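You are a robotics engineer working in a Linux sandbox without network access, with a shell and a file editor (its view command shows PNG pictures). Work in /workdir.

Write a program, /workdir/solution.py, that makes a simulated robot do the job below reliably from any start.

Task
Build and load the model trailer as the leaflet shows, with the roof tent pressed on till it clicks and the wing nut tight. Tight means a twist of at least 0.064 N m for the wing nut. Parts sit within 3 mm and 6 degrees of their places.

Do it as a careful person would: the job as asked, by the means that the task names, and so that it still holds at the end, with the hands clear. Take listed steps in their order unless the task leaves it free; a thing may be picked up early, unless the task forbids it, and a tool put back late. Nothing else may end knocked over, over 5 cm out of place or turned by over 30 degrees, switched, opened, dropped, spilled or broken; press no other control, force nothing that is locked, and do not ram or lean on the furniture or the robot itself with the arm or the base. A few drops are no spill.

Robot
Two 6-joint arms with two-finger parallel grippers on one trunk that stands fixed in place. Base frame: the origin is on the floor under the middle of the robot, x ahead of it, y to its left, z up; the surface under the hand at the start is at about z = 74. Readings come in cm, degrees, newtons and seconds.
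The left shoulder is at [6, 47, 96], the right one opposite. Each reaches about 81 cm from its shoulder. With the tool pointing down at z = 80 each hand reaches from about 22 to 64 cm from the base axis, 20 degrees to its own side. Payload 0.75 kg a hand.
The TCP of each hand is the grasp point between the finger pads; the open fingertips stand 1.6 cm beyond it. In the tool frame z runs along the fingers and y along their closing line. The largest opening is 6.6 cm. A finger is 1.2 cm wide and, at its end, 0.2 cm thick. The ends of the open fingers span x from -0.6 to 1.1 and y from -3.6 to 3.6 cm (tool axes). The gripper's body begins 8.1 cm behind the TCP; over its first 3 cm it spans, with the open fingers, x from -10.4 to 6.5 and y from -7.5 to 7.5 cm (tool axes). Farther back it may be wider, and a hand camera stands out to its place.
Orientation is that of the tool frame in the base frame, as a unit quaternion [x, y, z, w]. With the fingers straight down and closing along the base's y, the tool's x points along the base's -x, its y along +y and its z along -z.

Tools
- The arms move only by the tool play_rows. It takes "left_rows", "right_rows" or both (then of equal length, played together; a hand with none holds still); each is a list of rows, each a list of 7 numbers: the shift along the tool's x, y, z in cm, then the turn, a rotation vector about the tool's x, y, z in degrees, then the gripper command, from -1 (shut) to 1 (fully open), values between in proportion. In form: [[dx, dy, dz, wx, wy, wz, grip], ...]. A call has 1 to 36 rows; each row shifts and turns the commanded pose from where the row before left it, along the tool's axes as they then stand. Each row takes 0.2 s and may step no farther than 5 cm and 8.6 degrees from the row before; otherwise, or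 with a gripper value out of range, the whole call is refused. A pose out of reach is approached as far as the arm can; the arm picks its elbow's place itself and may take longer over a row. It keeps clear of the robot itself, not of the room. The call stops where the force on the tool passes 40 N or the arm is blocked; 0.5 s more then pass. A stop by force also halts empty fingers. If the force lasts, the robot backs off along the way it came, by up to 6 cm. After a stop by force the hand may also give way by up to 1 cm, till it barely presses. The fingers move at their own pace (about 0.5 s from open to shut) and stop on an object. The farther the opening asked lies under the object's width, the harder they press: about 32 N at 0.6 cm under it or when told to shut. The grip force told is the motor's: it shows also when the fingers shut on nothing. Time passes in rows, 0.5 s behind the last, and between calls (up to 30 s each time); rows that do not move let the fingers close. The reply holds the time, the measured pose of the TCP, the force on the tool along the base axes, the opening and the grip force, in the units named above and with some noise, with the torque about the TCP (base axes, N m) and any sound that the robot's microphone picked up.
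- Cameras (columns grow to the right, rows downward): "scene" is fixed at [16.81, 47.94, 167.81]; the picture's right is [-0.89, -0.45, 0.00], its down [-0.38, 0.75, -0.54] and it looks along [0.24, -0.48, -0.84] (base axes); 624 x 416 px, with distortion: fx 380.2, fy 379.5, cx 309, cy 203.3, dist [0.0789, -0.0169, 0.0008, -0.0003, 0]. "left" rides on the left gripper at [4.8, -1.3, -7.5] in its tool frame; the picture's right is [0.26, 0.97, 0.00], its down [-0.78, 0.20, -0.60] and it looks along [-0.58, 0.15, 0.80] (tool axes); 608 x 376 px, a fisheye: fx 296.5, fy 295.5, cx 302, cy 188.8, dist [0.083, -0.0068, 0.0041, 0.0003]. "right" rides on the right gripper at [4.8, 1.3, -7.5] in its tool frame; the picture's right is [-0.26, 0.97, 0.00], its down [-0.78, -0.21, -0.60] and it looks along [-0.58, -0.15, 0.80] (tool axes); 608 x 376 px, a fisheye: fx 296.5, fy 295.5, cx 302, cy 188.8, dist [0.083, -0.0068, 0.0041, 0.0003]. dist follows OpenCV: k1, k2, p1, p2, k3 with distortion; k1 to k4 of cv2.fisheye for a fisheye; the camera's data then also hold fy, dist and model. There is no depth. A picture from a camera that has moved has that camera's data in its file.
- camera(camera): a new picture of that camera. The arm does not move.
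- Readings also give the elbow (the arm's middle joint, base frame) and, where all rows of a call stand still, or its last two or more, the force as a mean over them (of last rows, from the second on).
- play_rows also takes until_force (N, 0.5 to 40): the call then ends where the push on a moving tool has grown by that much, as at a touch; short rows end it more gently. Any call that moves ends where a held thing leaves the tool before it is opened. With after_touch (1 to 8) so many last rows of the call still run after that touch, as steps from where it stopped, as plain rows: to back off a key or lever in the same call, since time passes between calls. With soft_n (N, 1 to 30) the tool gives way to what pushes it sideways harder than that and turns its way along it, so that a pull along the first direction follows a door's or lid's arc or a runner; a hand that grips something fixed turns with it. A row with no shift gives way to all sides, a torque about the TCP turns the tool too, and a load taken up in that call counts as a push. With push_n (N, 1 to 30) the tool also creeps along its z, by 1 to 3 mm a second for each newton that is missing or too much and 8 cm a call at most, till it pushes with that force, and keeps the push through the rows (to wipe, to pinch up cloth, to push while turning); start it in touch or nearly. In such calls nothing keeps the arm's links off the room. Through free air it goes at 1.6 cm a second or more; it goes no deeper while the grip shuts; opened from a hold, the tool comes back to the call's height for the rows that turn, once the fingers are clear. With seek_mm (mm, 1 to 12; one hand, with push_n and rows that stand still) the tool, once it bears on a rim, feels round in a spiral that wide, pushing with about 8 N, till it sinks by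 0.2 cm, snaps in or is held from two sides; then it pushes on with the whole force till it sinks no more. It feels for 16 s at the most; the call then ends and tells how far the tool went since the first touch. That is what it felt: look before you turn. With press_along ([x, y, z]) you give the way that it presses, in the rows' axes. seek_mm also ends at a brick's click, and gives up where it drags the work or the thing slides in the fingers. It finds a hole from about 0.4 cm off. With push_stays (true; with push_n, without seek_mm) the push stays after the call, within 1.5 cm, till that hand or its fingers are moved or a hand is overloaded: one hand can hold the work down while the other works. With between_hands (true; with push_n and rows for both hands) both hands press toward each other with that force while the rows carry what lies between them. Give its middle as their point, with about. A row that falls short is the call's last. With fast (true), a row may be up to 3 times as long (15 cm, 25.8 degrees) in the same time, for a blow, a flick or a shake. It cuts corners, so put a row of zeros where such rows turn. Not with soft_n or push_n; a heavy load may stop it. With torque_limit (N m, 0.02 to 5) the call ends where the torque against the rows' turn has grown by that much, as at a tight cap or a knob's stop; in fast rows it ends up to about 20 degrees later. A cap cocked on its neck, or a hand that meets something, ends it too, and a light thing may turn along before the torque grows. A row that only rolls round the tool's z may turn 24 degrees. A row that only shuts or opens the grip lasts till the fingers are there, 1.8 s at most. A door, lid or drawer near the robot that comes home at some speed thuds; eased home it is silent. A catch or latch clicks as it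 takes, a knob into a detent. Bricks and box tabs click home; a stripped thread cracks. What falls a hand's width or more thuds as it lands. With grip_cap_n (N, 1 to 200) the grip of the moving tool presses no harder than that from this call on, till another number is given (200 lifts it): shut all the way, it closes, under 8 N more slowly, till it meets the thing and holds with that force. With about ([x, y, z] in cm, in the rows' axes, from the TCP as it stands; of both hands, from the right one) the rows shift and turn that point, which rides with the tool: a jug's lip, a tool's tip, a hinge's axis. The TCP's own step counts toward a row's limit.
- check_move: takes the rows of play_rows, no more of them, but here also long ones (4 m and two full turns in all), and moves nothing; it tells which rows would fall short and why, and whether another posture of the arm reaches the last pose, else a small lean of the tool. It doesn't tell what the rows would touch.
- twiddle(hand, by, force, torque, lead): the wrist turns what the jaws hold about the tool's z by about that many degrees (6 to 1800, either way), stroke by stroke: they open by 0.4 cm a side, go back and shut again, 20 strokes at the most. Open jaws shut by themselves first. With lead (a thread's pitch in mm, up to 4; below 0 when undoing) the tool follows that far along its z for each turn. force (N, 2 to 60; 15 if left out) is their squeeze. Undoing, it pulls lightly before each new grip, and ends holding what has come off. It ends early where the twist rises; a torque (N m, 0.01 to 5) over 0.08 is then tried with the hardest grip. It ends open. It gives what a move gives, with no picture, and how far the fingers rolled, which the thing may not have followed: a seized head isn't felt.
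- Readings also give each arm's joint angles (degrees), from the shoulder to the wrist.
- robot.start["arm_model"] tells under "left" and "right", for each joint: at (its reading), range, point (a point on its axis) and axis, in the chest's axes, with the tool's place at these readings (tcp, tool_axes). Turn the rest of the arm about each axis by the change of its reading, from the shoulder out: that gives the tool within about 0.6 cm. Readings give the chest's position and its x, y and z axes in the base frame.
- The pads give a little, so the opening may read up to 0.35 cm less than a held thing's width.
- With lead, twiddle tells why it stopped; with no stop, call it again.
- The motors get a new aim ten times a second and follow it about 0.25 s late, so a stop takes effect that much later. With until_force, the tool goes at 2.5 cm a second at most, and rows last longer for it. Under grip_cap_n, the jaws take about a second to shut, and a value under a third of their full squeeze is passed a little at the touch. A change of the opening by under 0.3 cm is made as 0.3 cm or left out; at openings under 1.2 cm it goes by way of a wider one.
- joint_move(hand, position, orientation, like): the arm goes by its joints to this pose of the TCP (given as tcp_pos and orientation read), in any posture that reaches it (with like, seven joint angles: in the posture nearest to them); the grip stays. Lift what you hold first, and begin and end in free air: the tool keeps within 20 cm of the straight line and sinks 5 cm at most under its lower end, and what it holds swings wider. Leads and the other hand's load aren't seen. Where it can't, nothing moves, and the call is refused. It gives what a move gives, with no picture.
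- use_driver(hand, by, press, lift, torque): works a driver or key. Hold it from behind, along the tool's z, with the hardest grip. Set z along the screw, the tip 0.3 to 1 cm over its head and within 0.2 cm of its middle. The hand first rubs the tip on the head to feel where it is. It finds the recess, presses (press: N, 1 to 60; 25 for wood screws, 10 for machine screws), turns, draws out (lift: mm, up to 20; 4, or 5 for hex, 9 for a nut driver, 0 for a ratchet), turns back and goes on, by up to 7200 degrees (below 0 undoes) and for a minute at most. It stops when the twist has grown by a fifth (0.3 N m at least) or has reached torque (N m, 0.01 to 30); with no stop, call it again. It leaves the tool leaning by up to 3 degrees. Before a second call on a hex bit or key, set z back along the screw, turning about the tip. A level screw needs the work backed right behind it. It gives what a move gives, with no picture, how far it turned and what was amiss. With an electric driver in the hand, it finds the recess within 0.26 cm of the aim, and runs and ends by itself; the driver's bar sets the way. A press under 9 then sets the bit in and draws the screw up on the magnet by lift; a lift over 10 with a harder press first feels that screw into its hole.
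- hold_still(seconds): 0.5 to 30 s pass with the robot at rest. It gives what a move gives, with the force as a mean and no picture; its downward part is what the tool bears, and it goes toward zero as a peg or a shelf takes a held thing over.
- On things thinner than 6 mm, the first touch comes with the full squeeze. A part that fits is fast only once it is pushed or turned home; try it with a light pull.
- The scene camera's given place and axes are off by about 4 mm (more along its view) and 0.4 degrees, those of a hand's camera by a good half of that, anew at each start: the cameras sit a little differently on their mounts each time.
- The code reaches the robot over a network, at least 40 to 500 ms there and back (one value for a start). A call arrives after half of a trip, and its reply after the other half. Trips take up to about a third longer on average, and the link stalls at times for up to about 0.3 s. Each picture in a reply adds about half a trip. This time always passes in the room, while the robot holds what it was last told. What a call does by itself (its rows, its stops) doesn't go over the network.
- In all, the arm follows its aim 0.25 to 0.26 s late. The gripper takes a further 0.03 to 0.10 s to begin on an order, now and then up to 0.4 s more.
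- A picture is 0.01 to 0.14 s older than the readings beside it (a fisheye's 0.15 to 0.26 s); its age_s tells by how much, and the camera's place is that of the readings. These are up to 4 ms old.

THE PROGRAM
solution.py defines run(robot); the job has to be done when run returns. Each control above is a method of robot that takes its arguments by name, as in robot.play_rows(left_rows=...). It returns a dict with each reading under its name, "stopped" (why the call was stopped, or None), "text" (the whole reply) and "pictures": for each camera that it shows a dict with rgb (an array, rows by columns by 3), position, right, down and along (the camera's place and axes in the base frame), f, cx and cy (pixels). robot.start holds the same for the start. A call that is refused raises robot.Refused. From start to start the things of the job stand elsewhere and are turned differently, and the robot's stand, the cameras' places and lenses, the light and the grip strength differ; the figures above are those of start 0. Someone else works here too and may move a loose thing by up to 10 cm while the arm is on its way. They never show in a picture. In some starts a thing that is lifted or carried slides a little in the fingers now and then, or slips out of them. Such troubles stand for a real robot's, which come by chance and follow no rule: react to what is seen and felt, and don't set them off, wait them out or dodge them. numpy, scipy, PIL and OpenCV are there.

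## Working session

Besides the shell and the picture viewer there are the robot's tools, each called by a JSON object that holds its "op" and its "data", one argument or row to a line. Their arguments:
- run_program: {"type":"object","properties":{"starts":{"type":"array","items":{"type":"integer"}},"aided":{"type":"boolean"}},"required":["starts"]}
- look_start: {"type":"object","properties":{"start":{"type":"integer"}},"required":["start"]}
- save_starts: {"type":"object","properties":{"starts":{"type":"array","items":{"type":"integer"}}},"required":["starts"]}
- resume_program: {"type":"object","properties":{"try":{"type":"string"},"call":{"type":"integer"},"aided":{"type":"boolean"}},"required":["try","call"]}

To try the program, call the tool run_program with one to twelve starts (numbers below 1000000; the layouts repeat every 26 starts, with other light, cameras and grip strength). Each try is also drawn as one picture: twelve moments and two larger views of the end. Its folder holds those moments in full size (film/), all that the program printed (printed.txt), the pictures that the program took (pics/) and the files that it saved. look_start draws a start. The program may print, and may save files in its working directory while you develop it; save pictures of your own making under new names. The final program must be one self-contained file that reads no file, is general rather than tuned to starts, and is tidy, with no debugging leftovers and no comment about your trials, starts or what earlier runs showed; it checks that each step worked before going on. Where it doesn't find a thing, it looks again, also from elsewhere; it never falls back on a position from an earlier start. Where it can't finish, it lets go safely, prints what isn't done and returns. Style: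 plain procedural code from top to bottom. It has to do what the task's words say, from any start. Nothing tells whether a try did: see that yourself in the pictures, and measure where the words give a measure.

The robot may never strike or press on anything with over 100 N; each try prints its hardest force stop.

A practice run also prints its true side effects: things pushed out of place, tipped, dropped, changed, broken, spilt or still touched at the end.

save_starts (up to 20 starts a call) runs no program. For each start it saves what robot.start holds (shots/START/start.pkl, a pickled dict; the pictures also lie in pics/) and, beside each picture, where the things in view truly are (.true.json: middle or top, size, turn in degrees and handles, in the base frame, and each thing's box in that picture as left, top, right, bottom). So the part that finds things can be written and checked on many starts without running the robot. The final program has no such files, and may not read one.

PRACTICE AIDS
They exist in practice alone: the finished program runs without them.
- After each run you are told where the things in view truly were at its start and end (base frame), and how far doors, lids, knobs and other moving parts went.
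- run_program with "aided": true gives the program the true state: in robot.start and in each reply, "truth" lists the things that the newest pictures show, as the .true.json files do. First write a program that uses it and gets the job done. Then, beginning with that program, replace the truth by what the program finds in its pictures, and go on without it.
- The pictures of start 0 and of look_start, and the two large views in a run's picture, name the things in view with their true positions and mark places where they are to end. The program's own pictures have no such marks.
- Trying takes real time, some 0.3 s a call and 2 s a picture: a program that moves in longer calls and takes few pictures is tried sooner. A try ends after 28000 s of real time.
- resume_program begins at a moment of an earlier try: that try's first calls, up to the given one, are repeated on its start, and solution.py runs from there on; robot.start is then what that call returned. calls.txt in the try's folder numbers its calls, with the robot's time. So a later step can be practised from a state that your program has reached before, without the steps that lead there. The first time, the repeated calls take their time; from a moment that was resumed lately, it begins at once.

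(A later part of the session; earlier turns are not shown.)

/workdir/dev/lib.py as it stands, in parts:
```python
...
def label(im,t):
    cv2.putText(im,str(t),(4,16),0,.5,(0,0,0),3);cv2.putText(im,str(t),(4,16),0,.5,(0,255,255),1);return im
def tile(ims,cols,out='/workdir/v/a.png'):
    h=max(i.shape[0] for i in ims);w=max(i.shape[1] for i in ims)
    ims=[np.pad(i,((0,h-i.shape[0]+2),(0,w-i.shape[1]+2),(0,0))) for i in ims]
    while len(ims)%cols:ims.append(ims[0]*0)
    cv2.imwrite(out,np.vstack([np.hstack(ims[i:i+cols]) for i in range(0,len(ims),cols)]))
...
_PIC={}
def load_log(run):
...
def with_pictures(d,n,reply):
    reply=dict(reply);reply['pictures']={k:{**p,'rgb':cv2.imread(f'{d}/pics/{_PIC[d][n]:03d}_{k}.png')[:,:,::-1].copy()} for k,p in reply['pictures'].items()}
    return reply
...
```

```bash
cd /workdir/runs; for s in 36 47 27; do echo == $s; grep -E "stand|DRAW|MOVE|NO PLAN|ELSEWHERE|UNSEEN|FAILED|NO GRASP|LOST|SEARCH|MISSED|NOT SEATED|REFOUND|NOTE|Error" 020_start$s/trace.txt | cut -c1-200 | tail -42; done
```

```text
== 36
[167]   MISSED mudguard 1
[189] MOVE tank 1 left True 1.43 5.60 lean 24.46 25.00 [0.   0.94 2.91] [45.61 -3.96 81.04] 396.20
[223]   MISSED tank 1
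[230]   MISSED tank 1
[244]   MISSED tank 1
[252]   MISSED tank 1
[260]   MISSED tank 1
[273] MOVE cooler 1 left True 3.36 5.50 lean 38.97 40.00 [0.   0.57 3.2 ] [45.58 -9.66 81.04] 522.90
[299]   MISSED cooler 1
[309]   MISSED cooler 1
[320]   MISSED cooler 1
[337] MOVE chest 1 left False 2.93 3.45 lean 5.14 5.00 [0.28 0.   3.09] [26.18  0.12 73.95] 616.10
[356] MOVE chest 1 right True 0.60 3.45 lean 0.00 0.00 [-0.4   0.    3.06] [ 45.58 -15.05  81.04] 654.00
[380] MOVE can 1 left True 0.38 1.58 lean 14.42 15.00 [-0.76  0.    3.91] [48.34  3.12 80.44] 697.10
[404] MOVE can 2 left False 5.52 3.36 lean 8.60 10.00 [0.   1.47 0.54] [32.4  31.1  75.59] 740.60
[421] MOVE can 2 left True 2.92 3.36 lean 45.00 45.00 [0.   0.82 3.89] [42.8   3.02 80.44] 773.40
[450] MOVE bottle 1 left True 0.37 2.16 lean 4.40 5.00 [-0.37 -0.37  3.52] [45.38  5.41 80.44] 823.70
[478] MOVE side 1 right True 0.16 0.56 lean 10.00 10.00 [-0.6   0.    2.77] [51.22 -9.51 81.04] 871.70
[497]   MISSED side 1
[516]   MISSED side 1
[523]   MISSED side 1
[548] MOVE side 2 right True 0.61 0.56 lean 15.18 15.00 [-0.69  0.    2.72] [39.97 -9.47 81.04] 981.40
[575]   MISSED side 2
[588]   MISSED side 2
[605] stand 0 2.03 2.03
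[605] MOVE end 2 right True 2.07 0.56 lean 9.98 10.00 [-4.6   0.    3.37] [45.63 -0.14 81.04] 1067.70
[635]   MISSED end 2
[650]   MISSED end 2
[657]   MISSED end 2
[670]   MISSED end 2
[677]   MISSED end 2
[684]   MISSED end 2
[697]   MISSED end 2
[709]   MISSED end 2
[716]   MISSED end 2
[735]   MISSED end 2
[748]   MISSED end 2
[755]   MISSED end 2
[756] INSERT FAILED
[766] MOVE end 2 right True 2.14 0.56 lean 10.25 10.00 [-3.81  0.    3.51] [45.71 -0.2  81.04] 1322.30
[774] SEARCH end 2 [ 37.31 -29.48  74.8 ] 0.61 [ 41.31 -25.66  75.15  67.74 -60.12 -71.1 ]
[774] NO PLAN end 2
== 47
[189] MOVE cooler 1 right True 0.50 5.50 lean 0.00 0.00 [-0.   -0.4   3.26] [46.97 -9.39 81.1 ] 431.30
[217] MOVE chest 1 left False 7.20 5.80 lean 28.74 45.00 [0.   0.71 2.93] [58.1  16.55 74.86] 479.40
[227]    GRASP FAILED 6.55 5.80 [ 0.32  0.19  0.35 -0.21  0.48  0.  ]
[228]    NO GRASP [ 0.32  0.17  0.31 -0.2   0.49  0.02]
[231] MOVE chest 1 left False 7.27 5.80 lean 22.46 40.00 [0.   1.21 2.47] [58.1  16.55 74.86] 506.00
[249] MOVE chest 1 left False 3.02 3.45 lean 10.00 10.00 [-0.64  0.    2.97] [27.3   0.28 74.01] 546.80
[269] MOVE chest 1 right True 0.60 3.45 lean 0.00 0.00 [0.4  0.   3.06] [ 47.04 -14.88  81.1 ] 588.90
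[288]   MISSED chest 1
[310] MOVE can 2 left True 3.97 3.36 lean 42.59 50.00 [0.   1.45 3.2 ] [49.49  3.4  80.5 ] 659.30
[333] MOVE can 1 left True 0.09 1.58 lean 4.90 5.00 [-0.53  0.    4.02] [44.21  3.31 80.5 ] 703.00
[366] MOVE bottle 1 left True 0.40 2.16 lean 4.59 5.00 [-0.13 -0.5   3.52] [46.81  5.68 80.5 ] 758.70
[393] MOVE side 1 right True 0.35 0.56 lean 14.86 15.00 [0.69 0.   2.72] [52.67 -9.13 81.1 ] 809.40
[412]   MISSED side 1
[424] MOVE side 2 right True 0.68 0.56 lean 15.05 15.00 [-0.69  0.    2.72] [41.4  -9.22 81.1 ] 869.70
[444]   MISSED side 2
[460]   MISSED side 2
[476]   MISSED side 2
[488]   MISSED side 2
[496]   MISSED side 2
[503]   MISSED side 2
[520] stand 0 2.18 2.18
[520] MOVE end 2 right True 2.20 0.56 lean 14.98 15.00 [-4.69  0.    3.32] [47.01  0.07 81.1 ] 1016.70
[552]   MISSED end 2
[561]   MISSED end 2
[568]   MISSED end 2
[582] MOVE end 1 right True 0.30 0.56 lean 0.42 0.00 [-0.4   0.    2.86] [ 47.25 -18.75  81.1 ] 1123.10
[609]   MISSED end 1
[619]   MISSED end 1
[633] MOVE hoop 2 right True 0.98 0.86 lean 19.91 20.00 [-2.5   0.    7.67] [47.06  0.16 81.1 ] 1212.80
[670]   MISSED hoop 2
[691]   MISSED hoop 2
[712]   MISSED hoop 2
[738] MOVE hoop 1 right True 0.00 0.86 lean 0.03 0.00 [-0.4   0.    7.86] [ 47.29 -18.74  81.1 ] 1382.40
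[774]    LOST hoop 1 0.28 0.78 [ 47.36 -18.72  89.4 ]
[775] INSERT FAILED
[782] SEARCH hoop 1 [ 47.65 -18.62  74.86] 0.40 False
[789] SEARCH hoop 1 [36.68 30.21 74.86] 0.42 [ 25.84  24.5   75.14 -12.52   7.88 -89.72]
[795] SEARCH hoop 1 [58.68 30.07 74.86] 0.40 False
[802] SEARCH hoop 1 [38.52  6.2  74.86] 0.40 False
[809] SEARCH hoop 1 [ 38.38 -15.8   74.86] 0.40 False
[816] SEARCH hoop 1 [ 40.22 -39.81  74.86] 0.51 [ 43.61 -12.72  76.     0.06   3.89 -88.35]
[816] NO PLAN hoop 1
== 27
[350] MOVE can 1 left True 0.03 1.58 lean 4.75 5.00 [-0.53  0.    4.02] [43.46  3.99 80.39] 616.00
[372] MOVE bottle 1 left True 0.33 2.16 lean 4.40 5.00 [-0.52  0.    3.52] [46.04  6.31 80.39] 648.10
[402] MOVE side 1 right True 0.42 0.56 lean 9.91 10.00 [2.6  0.   2.77] [52.01 -8.49 80.99] 693.10
[424]   MISSED side 1
[438] MOVE side 2 right True 0.68 0.56 lean 14.98 15.00 [-0.69  0.    2.72] [40.7  -8.59 80.99] 747.70
[454]   MISSED side 2
[471]   MISSED side 2
[490]   MISSED side 2
[497]   MISSED side 2
[504]   MISSED side 2
[509]   MISSED side 2
[524]   MISSED side 2
[536]   MISSED side 2
[546]   MISSED side 2
[564] stand 0 2.19 2.19
[564] MOVE end 2 right True 2.21 0.56 lean 15.02 15.00 [-4.69  0.    3.32] [46.18  0.73 80.99] 899.10
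[584]   MISSED end 2
[594]   MISSED end 2
[613]   MISSED end 2
[620]   MISSED end 2
[633]   MISSED end 2
[650] MOVE end 1 right True 0.30 0.56 lean 0.46 0.00 [-0.4   0.    2.86] [ 46.6  -18.1   80.99] 1011.40
[682] MOVE hoop 2 right True 0.96 0.86 lean 19.97 20.00 [-2.5   0.    7.67] [46.18  0.78 80.99] 1062.10
[710]   MISSED hoop 2
[724]   MISSED hoop 2
[739]   MISSED hoop 2
[755] MOVE hoop 1 right True 0.00 0.86 lean 0.20 0.00 [0.4  0.   7.86] [ 46.61 -18.09  80.99] 1161.30
[780]    LOST hoop 1 0.01 0.79 [ 46.72 -18.05  88.51]
[781] INSERT FAILED
[787] SEARCH hoop 1 [ 46.35 -18.01  74.75] 0.40 False
[794] SEARCH hoop 1 [35.79 30.57 74.75] 0.40 False
[800] SEARCH hoop 1 [57.79 30.7  74.75] 0.40 False
[807] SEARCH hoop 1 [37.93  6.58 74.75] 0.44 [  30.99   12.5    75.4     5.78    0.86 -144.5 ]
[814] SEARCH hoop 1 [ 38.06 -15.42  74.75] 0.40 [54.62 15.92 75.44 93.23  5.46  8.69]
[821] SEARCH hoop 1 [ 40.2  -39.41  74.75] 0.40 False
[827] SEARCH hoop 1 [ 58.09 -21.3   74.75] 0.40 False
[834] SEARCH hoop 1 [35.79 30.57 74.75] 0.40 False
[840] SEARCH hoop 1 [57.79 30.7  74.75] 0.40 False
[847] SEARCH hoop 1 [37.93  6.58 74.75] 0.48 [  22.54   17.93   75.01    1.38    0.09 -161.57]
[854] SEARCH hoop 1 [ 38.06 -15.42  74.75] 0.40 False
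[861] SEARCH hoop 1 [ 40.2  -39.41  74.75] 0.40 False
[867] SEARCH hoop 1 [ 58.09 -21.3   74.75] 0.40 False
```

```bash
cd /workdir/runs; awk -F'[][]' '$2>=738 && $2<=776' 020_start47/trace.txt | cut -c1-200; echo; awk -F'[][]' '$2>=755 && $2<=782' 020_start27/trace.txt | cut -c1-200
```

```text
[738]    trailer 0.75 874.93 [ 0.02  0.05 -0.   -0.34 -0.3   0.05]
[738]     carrier 0.63 237.88 [ 0.01 -0.05  0.    0.27 -0.04  0.01]
[738]    sight hoop 2 0.78 87.16 [-0.02  0.08 -0.05 -0.01 -0.67  0.14]
[738]   seated? 0.10 0.02 [-0.02  0.08 -0.05 -0.01 -0.67  0.14]
[738] CHECKPOINT 13 time 1382.40 real 1323.24
[738] MOVE hoop 1 right True 0.00 0.86 lean 0.03 0.00 [-0.4   0.    7.86] [ 47.29 -18.74  81.1 ] 1382.40
[741]    sight hoop 1 0.88 91.59 [ 0.12  0.23  0.02  1.57 -0.53 -0.29]
[744]    sight hoop 1 0.72 122.77 [-0.09 -0.2   0.05 -1.48  0.28 -0.1 ]
[746]    in [0.01 0.03 0.11 0.   0.14 0.26]
[747]    shut 0.78 0.86 32.90
[751]    load hoop 1 0.83 53.63 [-0.03 -0.01  0.02 -0.4   1.31  0.24]
[751]    trailer 0.79 994.97 [-0.01  0.14  0.11 -0.38 -0.27 -0.06]
[751]     carrier 0.79 160.45 [-0.   -0.    0.02 -0.26  0.06 -0.05]
[754]    load hoop 1 0.84 55.42 [ 0.02  0.03  0.02 -1.31  0.56  0.22]
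[754]    trailer 0.76 938.98 [-0.02 -0.02 -0.11  0.26  0.24 -0.  ]
[754]     carrier 0.83 174.73 [-0.02 -0.01  0.03 -0.22  0.05 -0.06]
[754]   over 4.01 [ 0.09 -0.22  3.85 -1.31 -0.68 -0.13]
[757]    load hoop 1 0.75 56.64 [-0.02 -0.04 -0.04 -1.04  3.44  0.01]
[757]    trailer 0.73 863.15 [ 0.07 -0.04  0.01 -0.06  0.08  0.22]
[757]     carrier 0.81 158.55 [-0.05  0.    0.01 -0.12 -0.01 -0.09]
[757]   over 1.55 [ 0.51  0.13  2.28 -0.55 -4.34 -0.16]
[771]   ready 4 0.11 [ 0.06  0.06  1.39  0.14 -0.4   0.13]
[772]   entered [ 0.09  0.07  0.69  0.52 -0.34 -0.19] [-1.7, -1.1, 5.2]
[773]   lowered [ 0.46  0.11  0.42  0.87 -0.93 -0.47] [-0.6, -1.8, 7.7]
[774]    LOST hoop 1 0.28 0.78 [ 47.36 -18.72  89.4 ]
[775] INSERT FAILED

[755]    trailer 0.71 882.60 [ 0.    0.08 -0.09  0.09 -0.14  0.15]
[755]     carrier 0.71 272.04 [ 0.01 -0.05  0.05  0.29 -0.04 -0.05]
[755]    sight hoop 2 0.67 74.94 [ 0.06  0.1  -0.    0.09  0.09  0.15]
[755]   seated? 0.13 0.01 [ 0.06  0.1  -0.    0.09  0.09  0.15]
[755] CHECKPOINT 13 time 1161.30 real 1336.35
[755] MOVE hoop 1 right True 0.00 0.86 lean 0.20 0.00 [0.4  0.   7.86] [ 46.61 -18.09  80.99] 1161.30
[757]    sight hoop 1 0.71 72.15 [-0.09 -0.29 -0.1  -2.65  0.52 -0.34]
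[760]    sight hoop 1 0.61 94.38 [ 0.05 -0.02  0.02  0.05 -0.78  0.8 ]
[764]    in [ 0.03  0.11  0.08 -0.31  0.14 -0.09]
[765]    shut 0.79 0.86 33.20
[768]    load hoop 1 0.67 70.70 [ 0.1   0.01 -0.27  2.08  0.18  0.28]
[768]    trailer 0.77 628.64 [-0.26  0.01  0.15 -0.44  0.75 -0.31]
[768]     carrier 0.72 73.06 [ 0.03  0.02 -0.03 -0.08 -0.01  0.03]
[770]    load hoop 1 0.59 52.00 [ 0.05  0.   -0.07  0.55 -0.32 -0.15]
[770]    trailer 0.72 579.89 [-0.03  0.01 -0.01  0.11 -0.25 -0.01]
[770]     carrier 0.71 92.90 [-0.01  0.01 -0.03  0.01 -0.06 -0.18]
[770]   over 4.02 [ 0.19 -0.08  4.15 -0.89 -0.16  0.25]
[773]    load hoop 1 0.66 51.26 [-0.18 -0.01 -0.2   0.2  -0.5  -0.4 ]
[773]    trailer 0.66 509.76 [ 0.05 -0.05  0.05  0.04 -0.15  0.16]
[773]     carrier 0.67 77.15 [ 0.03  0.01 -0.03 -0.03 -0.03  0.06]
[773]   over 1.55 [ 0.94  0.55  3.57  1.41 -2.44  0.21]
[777]   ready 1 0.07 [ 0.04  0.05  1.41  0.27 -0.04 -0.03]
[778]   entered [ 0.03  0.14  0.54  0.31 -0.29  0.06] [1.2, 0.8, 2.5]
[779]   lowered [ 0.02  0.11  0.11  0.15 -0.06  0.03] [-2.6, -2.3, 4.6]
[780]    LOST hoop 1 0.01 0.79 [ 46.72 -18.05  88.51]
[781] INSERT FAILED
```

```bash
cd /workdir/runs; awk -F'[][]' '$2>=605 && $2<=757' 020_start36/trace.txt | cut -c1-170
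```

```text
[605]    trailer 0.71 491.38 [-0.02  0.04 -0.22  0.34 -0.14 -0.05]
[605]     carrier 0.67 120.23 [ 0.02  0.    0.02  0.09 -0.01  0.01]
[605]    sight side 2 0.89 94.72 [ 0.03  0.06  0.02  0.19  0.21 -0.04]
[605]   seated? 0.08 0.04 [ 0.03  0.06  0.02  0.19  0.21 -0.04]
[605] CHECKPOINT 10 time 1067.70 real 1186.31
[605] stand 0 2.03 2.03
[605] MOVE end 2 right True 2.07 0.56 lean 9.98 10.00 [-4.6   0.    3.37] [45.63 -0.14 81.04] 1067.70
[607]    sight end 2 0.83 41.70 [ 0.07  0.01 -0.04 -0.73 -0.47  0.17]
[610]    sight end 2 0.70 41.21 [-0.1   0.03 -0.01 -0.23  0.23 -0.08]
[613]    in [ 0.02 -0.08  0.01 -0.07 -0.02  0.04]
[614]    shut 0.49 0.56 29.60
[618]    load end 2 0.74 42.83 [-0.04 -0.07  0.04  0.2  -2.16 -0.3 ]
[618]    trailer 0.60 541.38 [ 0.12 -0.05 -0.05 -0.44 -0.16  0.15]
[618]     carrier 0.61 176.20 [0.02 0.01 0.02 0.41 0.07 0.22]
[621]    load end 2 0.82 46.03 [-0.04 -0.02  0.01  0.06  0.66  0.25]
[621]    trailer 0.61 501.22 [-0.04 -0.01  0.   -0.64 -0.09 -0.32]
[621]     carrier 0.62 164.13 [0.02 0.01 0.02 0.67 0.07 0.22]
[621]   over 1.56 [ 0.34 -0.16  1.65 -0.23 -1.22 -0.73]
[632]   ready 3 0.09 [-0.04 -0.05  1.59  0.04 -0.12 -0.14]
[633]   entered [ 0.06  0.21  0.6   0.42 -0.17  0.06] [-0.1, 0.9, 2.1]
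[634]   lowered [ 0.16  0.28  0.55  0.62 -0.38 -0.06] [-3.5, -2.9, 6.5]
[635]    load end 2 0.81 45.01 [-0.05  0.01 -0.06 -0.06  0.22 -0.89]
[635]    trailer 0.58 411.22 [-0.03 -0.06 -0.05 -0.66  0.04 -0.17]
[635]     carrier 0.60 131.82 [0.02 0.02 0.01 0.55 0.11 0.2 ]
[635]   in? 0.44 0.70 [ 0.13  0.36  0.66  0.49 -0.74  0.77]
[635]   MISSED end 2
[639]    load end 2 0.77 42.78 [-0.    0.   -0.11  0.09 -0.69  0.09]
[639]    trailer 0.60 485.52 [-0.03 -0.02  0.02 -0.63 -0.2  -0.26]
[639]     carrier 0.60 139.67 [0.02 0.01 0.02 0.61 0.1  0.22]
[639]   over 1.60 [-0.02  0.07  1.68  0.2   0.72 -0.21]
[647]   ready 2 0.07 [ 0.06  0.04  1.48  0.3   0.05 -0.16]
[648]   entered [ 0.04  0.07  0.73 -0.02 -0.46  0.08] [-6.2, -9.1, 3.4]
[649]   lowered [ 0.15  0.21  0.72  0.32 -0.75  0.  ] [-0.6, 0.3, 8.9]
[650]    load end 2 0.83 43.18 [ 0.03  0.01 -0.07  0.07  0.04  0.03]
[650]    trailer 0.58 423.37 [-0.01 -0.   -0.04 -0.61 -0.03 -0.22]
[650]     carrier 0.54 118.10 [ 0.01  0.01  0.02 -0.14 -0.16  0.14]
[650]   in? 0.26 0.98 [ 0.15  0.18  0.95  1.15 -0.6   0.07]
[650]   MISSED end 2
[654]    load end 2 0.83 45.11 [ 0.04  0.01 -0.16  0.08 -1.52 -0.09]
[654]    trailer 0.58 460.29 [-0.01  0.   -0.02  0.17  0.13 -0.09]
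[654]     carrier 0.56 139.70 [0.02 0.01 0.01 0.63 0.06 0.25]
[654]   over 1.60 [-0.13  0.07  1.36 -0.64  1.35  0.17]
[656]   ready 0 0.03 [ 0.02  0.02  1.35  0.15 -0.04 -0.13]
[657]   entered [ 0.04 -0.02  0.96  0.13 -0.39 -0.04] [0.0, 1.5, 5.4]
[657]   MISSED end 2
[661]    load end 2 0.82 45.58 [ 0.01  0.01  0.    0.    0.32 -0.2 ]
[661]    trailer 0.57 473.27 [-0.02 -0.03  0.03 -0.71 -0.18 -0.26]
[661]     carrier 0.45 126.01 [ 0.03  0.01  0.01  0.   -0.16  0.21]
[661]   over 1.60 [-0.05 -0.04  1.97  0.58 -0.28  0.35]
[669]   ready 2 0.03 [ 0.03 -0.01  1.42  0.01 -0.07 -0.18]
[670]   entered [ 0.13  0.13  1.06  0.34 -0.75 -0.01] [-1.2, 1.4, 12.8]
[670]   MISSED end 2
[674]    load end 2 0.85 46.35 [ 0.02 -0.01 -0.02  0.11  0.73  0.4 ]
[674]    trailer 0.58 462.09 [-0.01  0.02 -0.03  0.08  0.07 -0.05]
[674]     carrier 0.53 135.04 [ 0.04  0.01  0.01 -0.13 -0.19  0.22]
[674]   over 1.60 [-0.05  0.04  1.56  0.28 -0.46 -0.52]
[676]   ready 0 0.03 [0.03 0.   1.56 0.23 0.09 0.15]
[677]   entered [ 0.13  0.1   1.1   0.19 -0.26 -0.24] [-6.9, -8.7, 8.7]
[677]   MISSED end 2
[681]    load end 2 0.82 45.41 [ 0.01  0.01  0.   -0.09  0.2  -0.2 ]
[681]    trailer 0.58 449.26 [-0.04 -0.02  0.01  0.15  0.3  -0.17]
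[681]     carrier 0.59 144.65 [0.02 0.02 0.02 0.57 0.06 0.25]
[681]   over 1.60 [-0.01  0.05  1.18 -1.05 -0.34  0.51]
[683]   ready 0 0.02 [ 0.01  0.01  1.58 -0.01 -0.06  0.12]
[684]   entered [ 0.15  0.26  0.98  0.75 -0.32 -0.13] [-0.2, 0.4, 4.8]
[684]   MISSED end 2
[688]    load end 2 0.81 44.59 [ 0.01 -0.    0.02  0.09  0.67  0.07]
[688]    trailer 0.59 466.90 [-0.01  0.01 -0.03 -0.61 -0.15 -0.23]
[688]     carrier 0.57 146.46 [0.03 0.01 0.02 0.58 0.01 0.25]
[688]   over 1.60 [ 0.06  0.17  1.75  0.36 -0.64  0.07]
[696]   ready 2 0.09 [ 0.03  0.09  1.38  0.17 -0.28 -0.08]
[697]   entered [ 0.19  0.22  0.95  0.76 -0.43  0.16] [2.2, 4.0, 8.7]
[697]   MISSED end 2
[700]    load end 2 0.81 44.20 [-0.01 -0.   -0.01 -0.02 -0.32  0.01]
[700]    trailer 0.61 481.08 [-0.04 -0.01  0.   -0.57 -0.07 -0.26]
[700]     carrier 0.62 154.28 [0.02 0.02 0.03 0.64 0.08 0.23]
[700]   over 1.60 [ 0.03 -0.05  1.48 -0.09  0.42  0.08]
[708]   ready 2 0.06 [ 0.    0.05  1.47  0.12 -0.25  0.32]
[709]   entered [ 0.    0.2   0.95  0.49 -0.16 -0.07] [-0.1, 0.4, 5.6]
[709]   MISSED end 2
[713]    load end 2 0.81 44.70 [-0.01 -0.01 -0.01  0.13 -0.57  0.03]
[713]    trailer 0.59 456.97 [-0.   -0.05 -0.01 -0.75 -0.13 -0.24]
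[713]     carrier 0.62 145.26 [0.02 0.01 0.02 0.63 0.14 0.21]
[713]   over 1.60 [-0.11  0.12  1.34  0.24  0.6   0.33]
[715]   ready 0 0.07 [ 0.06  0.04  1.42  0.13  0.11 -0.05]
[716]   entered [ 0.17  0.15  0.93  0.32 -0.54 -0.2 ] [2.5, 4.3, 11.4]
[716]   MISSED end 2
[720]    load end 2 0.84 46.44 [ 0.01  0.01  0.01 -0.27  0.51 -0.14]
[720]    trailer 0.58 462.81 [-0.06 -0.01 -0.03 -0.53  0.01 -0.3 ]
[720]     carrier 0.59 154.30 [0.02 0.02 0.02 0.62 0.06 0.26]
[720]   over 1.60 [-0.01  0.04  1.65 -0.33 -0.61  0.21]
[734]   ready 4 0.18 [-0.09 -0.14  1.23 -0.13  0.22 -0.03]
[735]   entered [ 0.06  0.11  0.94  0.26 -0.48  0.07] [-1.2, -0.6, 8.6]
[735]   MISSED end 2
[739]    load end 2 0.81 44.27 [ 0.01 -0.01 -0.01  0.16  0.27  0.27]
[739]    trailer 0.60 479.26 [ 0.01 -0.02 -0.02 -0.69 -0.19 -0.18]
[739]     carrier 0.48 125.65 [ 0.03  0.01  0.02  0.21 -0.1   0.18]
[739]   over 1.60 [-0.08 -0.07  1.7   0.65 -0.07  0.05]
[747]   ready 2 0.09 [-0.05  0.06  1.52  0.19 -0.05  0.15]
[748]   entered [ 0.01  0.13  1.06  0.36 -0.27 -0.2 ] [-0.3, 2.2, 11.6]
[748]   MISSED end 2
[752]    load end 2 0.81 44.42 [-0.01  0.   -0.02 -0.07 -0.46 -0.04]
[752]    trailer 0.59 460.06 [0.04 0.02 0.03 0.03 0.01 0.04]
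[752]     carrier 0.65 150.75 [0.02 0.02 0.03 0.63 0.1  0.25]
[752]   over 1.60 [-0.02  0.17  1.38 -0.42  0.2  -0.09]
[754]   ready 0 0.02 [ 0.03  0.02  1.29 -0.11  0.13  0.02]
[755]   entered [ 0.07  0.09  0.92  0.66 -0.33 -0.18] [3.2, 6.3, 9.4]
[755]   MISSED end 2
[756] INSERT FAILED
```

```bash
cd /workdir/dev; cat lib.py | head -120; cat say.py; python3 say.py 020_start43 "[126,127,128,129,130]" 1 | cut -c1-400
```

```text
"""all source sections in one namespace, with the file names kept for tracebacks"""
import glob as _g, os as _o
for _f in sorted(_g.glob('/workdir/src/*.py')):
    if _o.path.basename(_f) < _o.environ.get('UPTO','99'): exec(compile(open(_f).read(),_f,'exec'))
np.set_printoptions(suppress=True,linewidth=200,precision=2)
def draw(view,items,scale=2,g=.6,others=()):
    im=np.ascontiguousarray((255*(view['lens']['rgb']/255.)**g).astype(np.uint8)[:,:,::-1])
    im=cv2.resize(im,None,fx=scale,fy=scale,interpolation=cv2.INTER_CUBIC)
    for shape,pose,*rest in items:
        idx=visible_edges(view,shape,pose,others)
        if not len(idx): continue
        px,n,w,m=project_edges(view,shape,pose,idx);pl,cl=edge_peaks(view,px,n,6)
        hit=((np.abs(pl)<1)*np.minimum(1,3*cl)).max(1)
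        for p,nn,h in zip(px,n,hit):
            t=np.array([nn[1],-nn[0]])*1.2;a=((p+.5)*scale-.5-t)*16;b=((p+.5)*scale-.5+t)*16
            cv2.line(im,tuple(a.astype(int)),tuple(b.astype(int)),rest[0] if rest else (0,255,0) if h>.5 else (255,0,255),1,cv2.LINE_AA,4)
    return im
def crop(im,view,shape,pose,n=380,scale=2,pad=12):
    px=to_pixels(view['lens'],carry(inverse(view['camera'])@pose,shape['points']))
    px=px[in_picture(view,px,0)]
    if not len(px): return np.zeros((n,n,3),np.uint8)
    c=(px.min(0)+px.max(0))/2;h=(px.max(0)-px.min(0)).max()/2+pad;s=n/2/h/scale
    return cv2.warpAffine(im,np.array([[s,0,n/2-c[0]*scale*s],[0,s,n/2-c[1]*scale*s]]),(n,n),flags=cv2.INTER_AREA if s<1 else cv2.INTER_LINEAR)
def label(im,t):
    cv2.putText(im,str(t),(4,16),0,.5,(0,0,0),3);cv2.putText(im,str(t),(4,16),0,.5,(0,255,255),1);return im
def tile(ims,cols,out='/workdir/v/a.png'):
    h=max(i.shape[0] for i in ims);w=max(i.shape[1] for i in ims)
    ims=[np.pad(i,((0,h-i.shape[0]+2),(0,w-i.shape[1]+2),(0,0))) for i in ims]
    while len(ims)%cols:ims.append(ims[0]*0)
    cv2.imwrite(out,np.vstack([np.hstack(ims[i:i+cols]) for i in range(0,len(ims),cols)]))
import pickle, time, json
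def trace(*items): print(*(f"{x:.2f}" if isinstance(x,(float,np.floating)) else x for x in items))
def checkpoint(*a): pass
def shown(*a): pass
_PIC={}
def load_log(run):
    out=[];d=(_g.glob(f'/workdir/runs/{run}') or _g.glob(f'/workdir/runs/{run}*'))[0]
    with open(d+'/log.pkl','rb') as f:
        while True:
            try: out.append(pickle.load(f))
            except EOFError: break
    numbers=sorted({int(_o.path.basename(p).split('_')[0]) for p in _g.glob(d+'/pics/*.png')})
    calls=[i for i,e in enumerate(out) if e[2]['pictures']]
    _PIC[d]=dict(zip(calls[::-1],numbers[::-1])) if len(calls)!=len(numbers) else dict(zip(calls,numbers))
    return d,out
def with_pictures(d,n,reply):
    reply=dict(reply);reply['pictures']={k:{**p,'rgb':cv2.imread(f'{d}/pics/{_PIC[d][n]:03d}_{k}.png')[:,:,::-1].copy()} for k,p in reply['pictures'].items()}
    return reply
class Replay:
    """feeds the replies of a logged try back to the code"""
    class Refused(Exception): pass
    class Done(Exception): pass
    def __init__(s,run,n=0):
        s.d,s.log=load_log(run);s.n=n;s.start=with_pictures(s.d,0,s.log[0][2])
    def __getattr__(s,name):
        def call(**k):
            s.n+=1
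            if s.n>=len(s.log) or s.log[s.n][0]!=name: raise s.Done(s.n)
            return with_pictures(s.d,s.n,s.log[s.n][2])
        return call
def survey_of(run):
    """job and views of a logged survey"""
    d,L=load_log(run);ck=sorted(_g.glob(d+'/ck_*.pkl'),key=lambda f:int(f.split('_')[-1][:-4]))[0]
    old=pickle.load(open(ck,'rb'));n=int(ck.split('_')[-1][:-4])
    job=new_job(Replay(run));job['arms']=old['arms'];job['board']['pose']=old['board']['pose'];job['trailer']['pose']=old['trailer']['pose']
    views=[];last=None
    for i,(name,k,r) in enumerate(L[:n+1]):
        if name=='camera':
            h=k['camera'];p=with_pictures(d,i,r)['pictures'][h]
            views.append(aim_view(job,{**make_view(p,None),'by':h,'read':read_joints(last,h),'width':last[h+'_gripper_width']}))
        else: last=r
    return job,views
KIND={'model water tank':'tank','model cool box':'cooler','model tool chest':'chest','model gas bottle':'bottle','model fuel can':'can','model mudguard':'mudguard','long side panel':'side','short end panel':'end','rack hoop':'hoop','roof rack':'rack','trailer spare wheel':'wheel'}
def truth_of(start):
    T={}
    for c in ['scene','left','right']:
        for t in json.load(open(f'/workdir/shots/{start%26}/pics/000_{c}.true.json'))['things']: T[(t['name'],tuple(t['centre']))]={**t,'kind':KIND[t['name']]}
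    return list(T.values())
def truth_pose(t,shape):
    low,high=np.vstack(shape['solids']).min(0),np.vstack(shape['solids']).max(0)
    swap=(t['size'][0]>t['size'][1])!=(high[0]-low[0]>high[1]-low[1])
    return flat(*t['centre'],t['yaw']+90*swap)@frame(-(low+high)/2)
STARTS11=[1,6,8,10,11,14,15,16,17,21,23,25]
def scatter(x,y,c,xl=None,yl=None,title='',size=(300,260)):
    x,y=np.array(x,float),np.array(y,float);xl=xl or (x.min(),x.max()+1e-6);yl=yl or tuple(np.percentile(y,(0.5,99.5))+np.array((-.05,.05)))
    im=np.full((size[1],size[0],3),255,np.uint8);X=lambda v:int((v-xl[0])/(xl[1]-xl[0])*(size[0]-1));Y=lambda v:int((yl[1]-v)/(yl[1]-yl[0])*(size[1]-1))
    st=min([s for s in (.05,.1,.2,.5,1,2,5,10,20,50) if (yl[1]-yl[0])/s<9] or [100])
    for v in np.arange(np.ceil(yl[0]/st)*st,yl[1],st):
        cv2.line(im,(0,Y(v)),(size[0],Y(v)),(220,220,220));cv2.putText(im,f'{v:.2f}',(0,Y(v)),0,.33,(0,0,0))
    for a,b,k in zip(x,y,np.broadcast_to(c,x.shape)): cv2.circle(im,(X(a),Y(b)),1,(0,0,255) if k>0 else (255,0,0) if k<0 else (0,150,0),-1)
    cv2.putText(im,f'{title} [{xl[0]:.1f},{xl[1]:.1f}]',(50,12),0,.4,(0,0,0));return im
from lib import *
import sys
d,L=load_log(sys.argv[1])
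for n in eval(sys.argv[2]):
    name,k,r=L[n];print('---',n,name,{a:(len(b) if 'rows' in a else b) for a,b in k.items()},'stopped:',r['stopped'])
    h='left' if 'left_rows' in k else 'right'
    print('\n'.join(l for l in r['text'].split('\n') if not l.startswith(('chest','left' if h=='right' else 'right'))) if len(sys.argv)>3 else r['text'].split('\n')[0][:900])
--- 126 camera {'camera': 'left'} stopped: None
taken
--- 127 play_rows {'left_rows': 2} stopped: None
time: 279.8
left_tcp_pos: [25.5, 32.05, 84.12]
left_orientation: [0.697, 0.652, 0.297, -0.002]
left_wrist_force: [0.0, -1.2, 2.1]
left_mean force: [0.57, -1.19, 2.29]
left_torque: [0.14, 0.05, 0.11]
left_gripper_width: 3.28
left_grip_force: 0.1
left_joint angles: [63.6, 4.9, 0.0, 140.8, -42.0, 54.1, 1.0]
left_elbow: [9.81, 39.41, 125.39]
left joints allow a turn about the tool's z of: [170.0, -170.0]
--- 128 play_rows {'left_rows': 6} stopped: None
time: 281.1
left_tcp_pos: [26.67, 33.28, 81.24]
left_orientation: [0.7, 0.651, 0.293, -0.003]
left_wrist_force: [-0.2, -0.4, 3.0]
left_torque: [0.19, -0.01, 0.12]
left_gripper_width: 3.28
left_grip_force: 0.0
left_joint angles: [59.6, 10.1, 0.0, 142.7, -48.0, 47.2, 5.0]
left_elbow: [11.59, 37.4, 124.51]
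left hand out of reach, approached as far as the arm can: row 3 (row 3: the arm would meet the robot's body; short by 0.3 cm and 0.0 degrees)
left joints allow a turn about the tool's z of: [20.0, 0.0]
--- 129 camera {'camera': 'left'} stopped: None
taken
--- 130 play_rows {'left_rows': 7} stopped: None
time: 282.4
left_tcp_pos: [26.65, 33.31, 81.19]
left_orientation: [0.701, 0.651, 0.292, -0.003]
left_wrist_force: [-0.1, -0.7, 2.7]
left_torque: [0.16, -0.03, 0.09]
left_gripper_width: 3.28
left_grip_force: 0.0
left_joint angles: [59.5, 10.2, 0.0, 142.8, -48.0, 47.1, 5.0]
left_elbow: [11.71, 37.4, 124.5]
left hand out of reach, approached as far as the arm can: row 1 (row 1: the arm would meet the robot's body; short by 0.7 cm and 0.0 degrees)
left joints allow a turn about the tool's z of: [20.0, 0.0]
```

```bash
cd /workdir/dev; cat seq.py; python3 say.py 020_start27 "[771,772,774,775,776,777,778,779]" 1 | grep -E "^---|tcp_pos|width|force|heard|stop" | cut -c1-200
```

```text
import sys,glob,cv2,numpy as np
from lib import label,tile
run=sys.argv[1];a,b=int(sys.argv[2]),int(sys.argv[3]);box=eval(sys.argv[4]) if len(sys.argv)>4 else (0,0,608,376);sc=float(sys.argv[5]) if len(sys.argv)>5 else 1;cols=int(sys.argv[6]) if len(sys.argv)>6 else 4
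ims=[]
for f in sorted(glob.glob(f'/workdir/runs/{run}/pics/*.png'),key=lambda f:int(f.split('/')[-1].split('_')[0])):
    n=int(f.split('/')[-1].split('_')[0])
    if a<=n<=b:
        im=(255*(cv2.imread(f)/255.)**.65).astype(np.uint8)[box[1]:box[3],box[0]:box[2]]
        ims.append(label(cv2.resize(im,None,fx=sc,fy=sc,interpolation=cv2.INTER_CUBIC),f.split('/')[-1][:-4]))
tile(ims,cols);print(len(ims))
--- 771 play_rows {'right_rows': 4} stopped: None
right_tcp_pos: [47.31, -18.31, 91.87]
right_wrist_force: [3.1, 1.5, 20.9]
right_gripper_width: 0.63
right_grip_force: 32.7
--- 772 play_rows {'right_rows': 3} stopped: None
right_tcp_pos: [47.34, -18.32, 91.84]
right_wrist_force: [3.0, 2.4, 33.8]
right_gripper_width: 0.65
right_grip_force: 33.1
--- 774 play_rows {'right_rows': 4} stopped: None
right_tcp_pos: [46.14, -19.32, 87.76]
right_wrist_force: [0.9, 0.9, 5.2]
right_gripper_width: 0.03
right_grip_force: 32.5
--- 775 play_rows {'right_rows': 5} stopped: None
right_tcp_pos: [46.08, -18.97, 88.32]
right_wrist_force: [0.9, 0.9, -4.9]
right_gripper_width: 0.01
right_grip_force: 33.1
--- 776 play_rows {'right_rows': 6} stopped: None
right_tcp_pos: [46.6, -18.77, 89.94]
right_wrist_force: [4.2, 3.4, -3.3]
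right_gripper_width: 0.01
right_grip_force: 33.4
--- 777 play_rows {'right_rows': 3} stopped: None
right_tcp_pos: [46.77, -18.69, 89.68]
right_wrist_force: [8.4, 5.7, -0.2]
right_gripper_width: 0.01
right_grip_force: 33.8
--- 778 play_rows {'right_rows': 6} stopped: None
right_tcp_pos: [46.73, -18.61, 88.81]
right_wrist_force: [1.2, 0.8, 2.5]
right_gripper_width: 0.01
right_grip_force: 33.1
--- 779 play_rows {'right_rows': 3} stopped: None
right_tcp_pos: [46.75, -18.62, 88.38]
right_wrist_force: [-2.6, -2.3, 4.6]
right_gripper_width: 0.01
right_grip_force: 33.0
```

```bash
cd /workdir/dev; ls ../runs/020_start27/pics | tail -5; python3 - <<'E'
from lib import *
import lib
for run,calls in (('020_start27',[768,770,773,780]),('020_start47',[751,754,757,774])):
    d,L=load_log(run);print([lib._PIC[d][c] for c in calls])
ims=[]
for run,calls in (('020_start27',[770,773,780]),('020_start47',[754,757,774])):
    d,L=load_log(run)
    for c in calls:
        p=with_pictures(d,c,L[c][2])['pictures']['right']
        ims.append(label(np.ascontiguousarray((255*(p['rgb']/255.)**.65).astype(np.uint8)[:,:,::-1]),f'{run} {c}'))
tile(ims,3)
E
```

```text
920_right.png
922_right.json
922_right.png
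924_right.json
924_right.png
[821, 823, 826, 833]
[807, 810, 813, 830]
```

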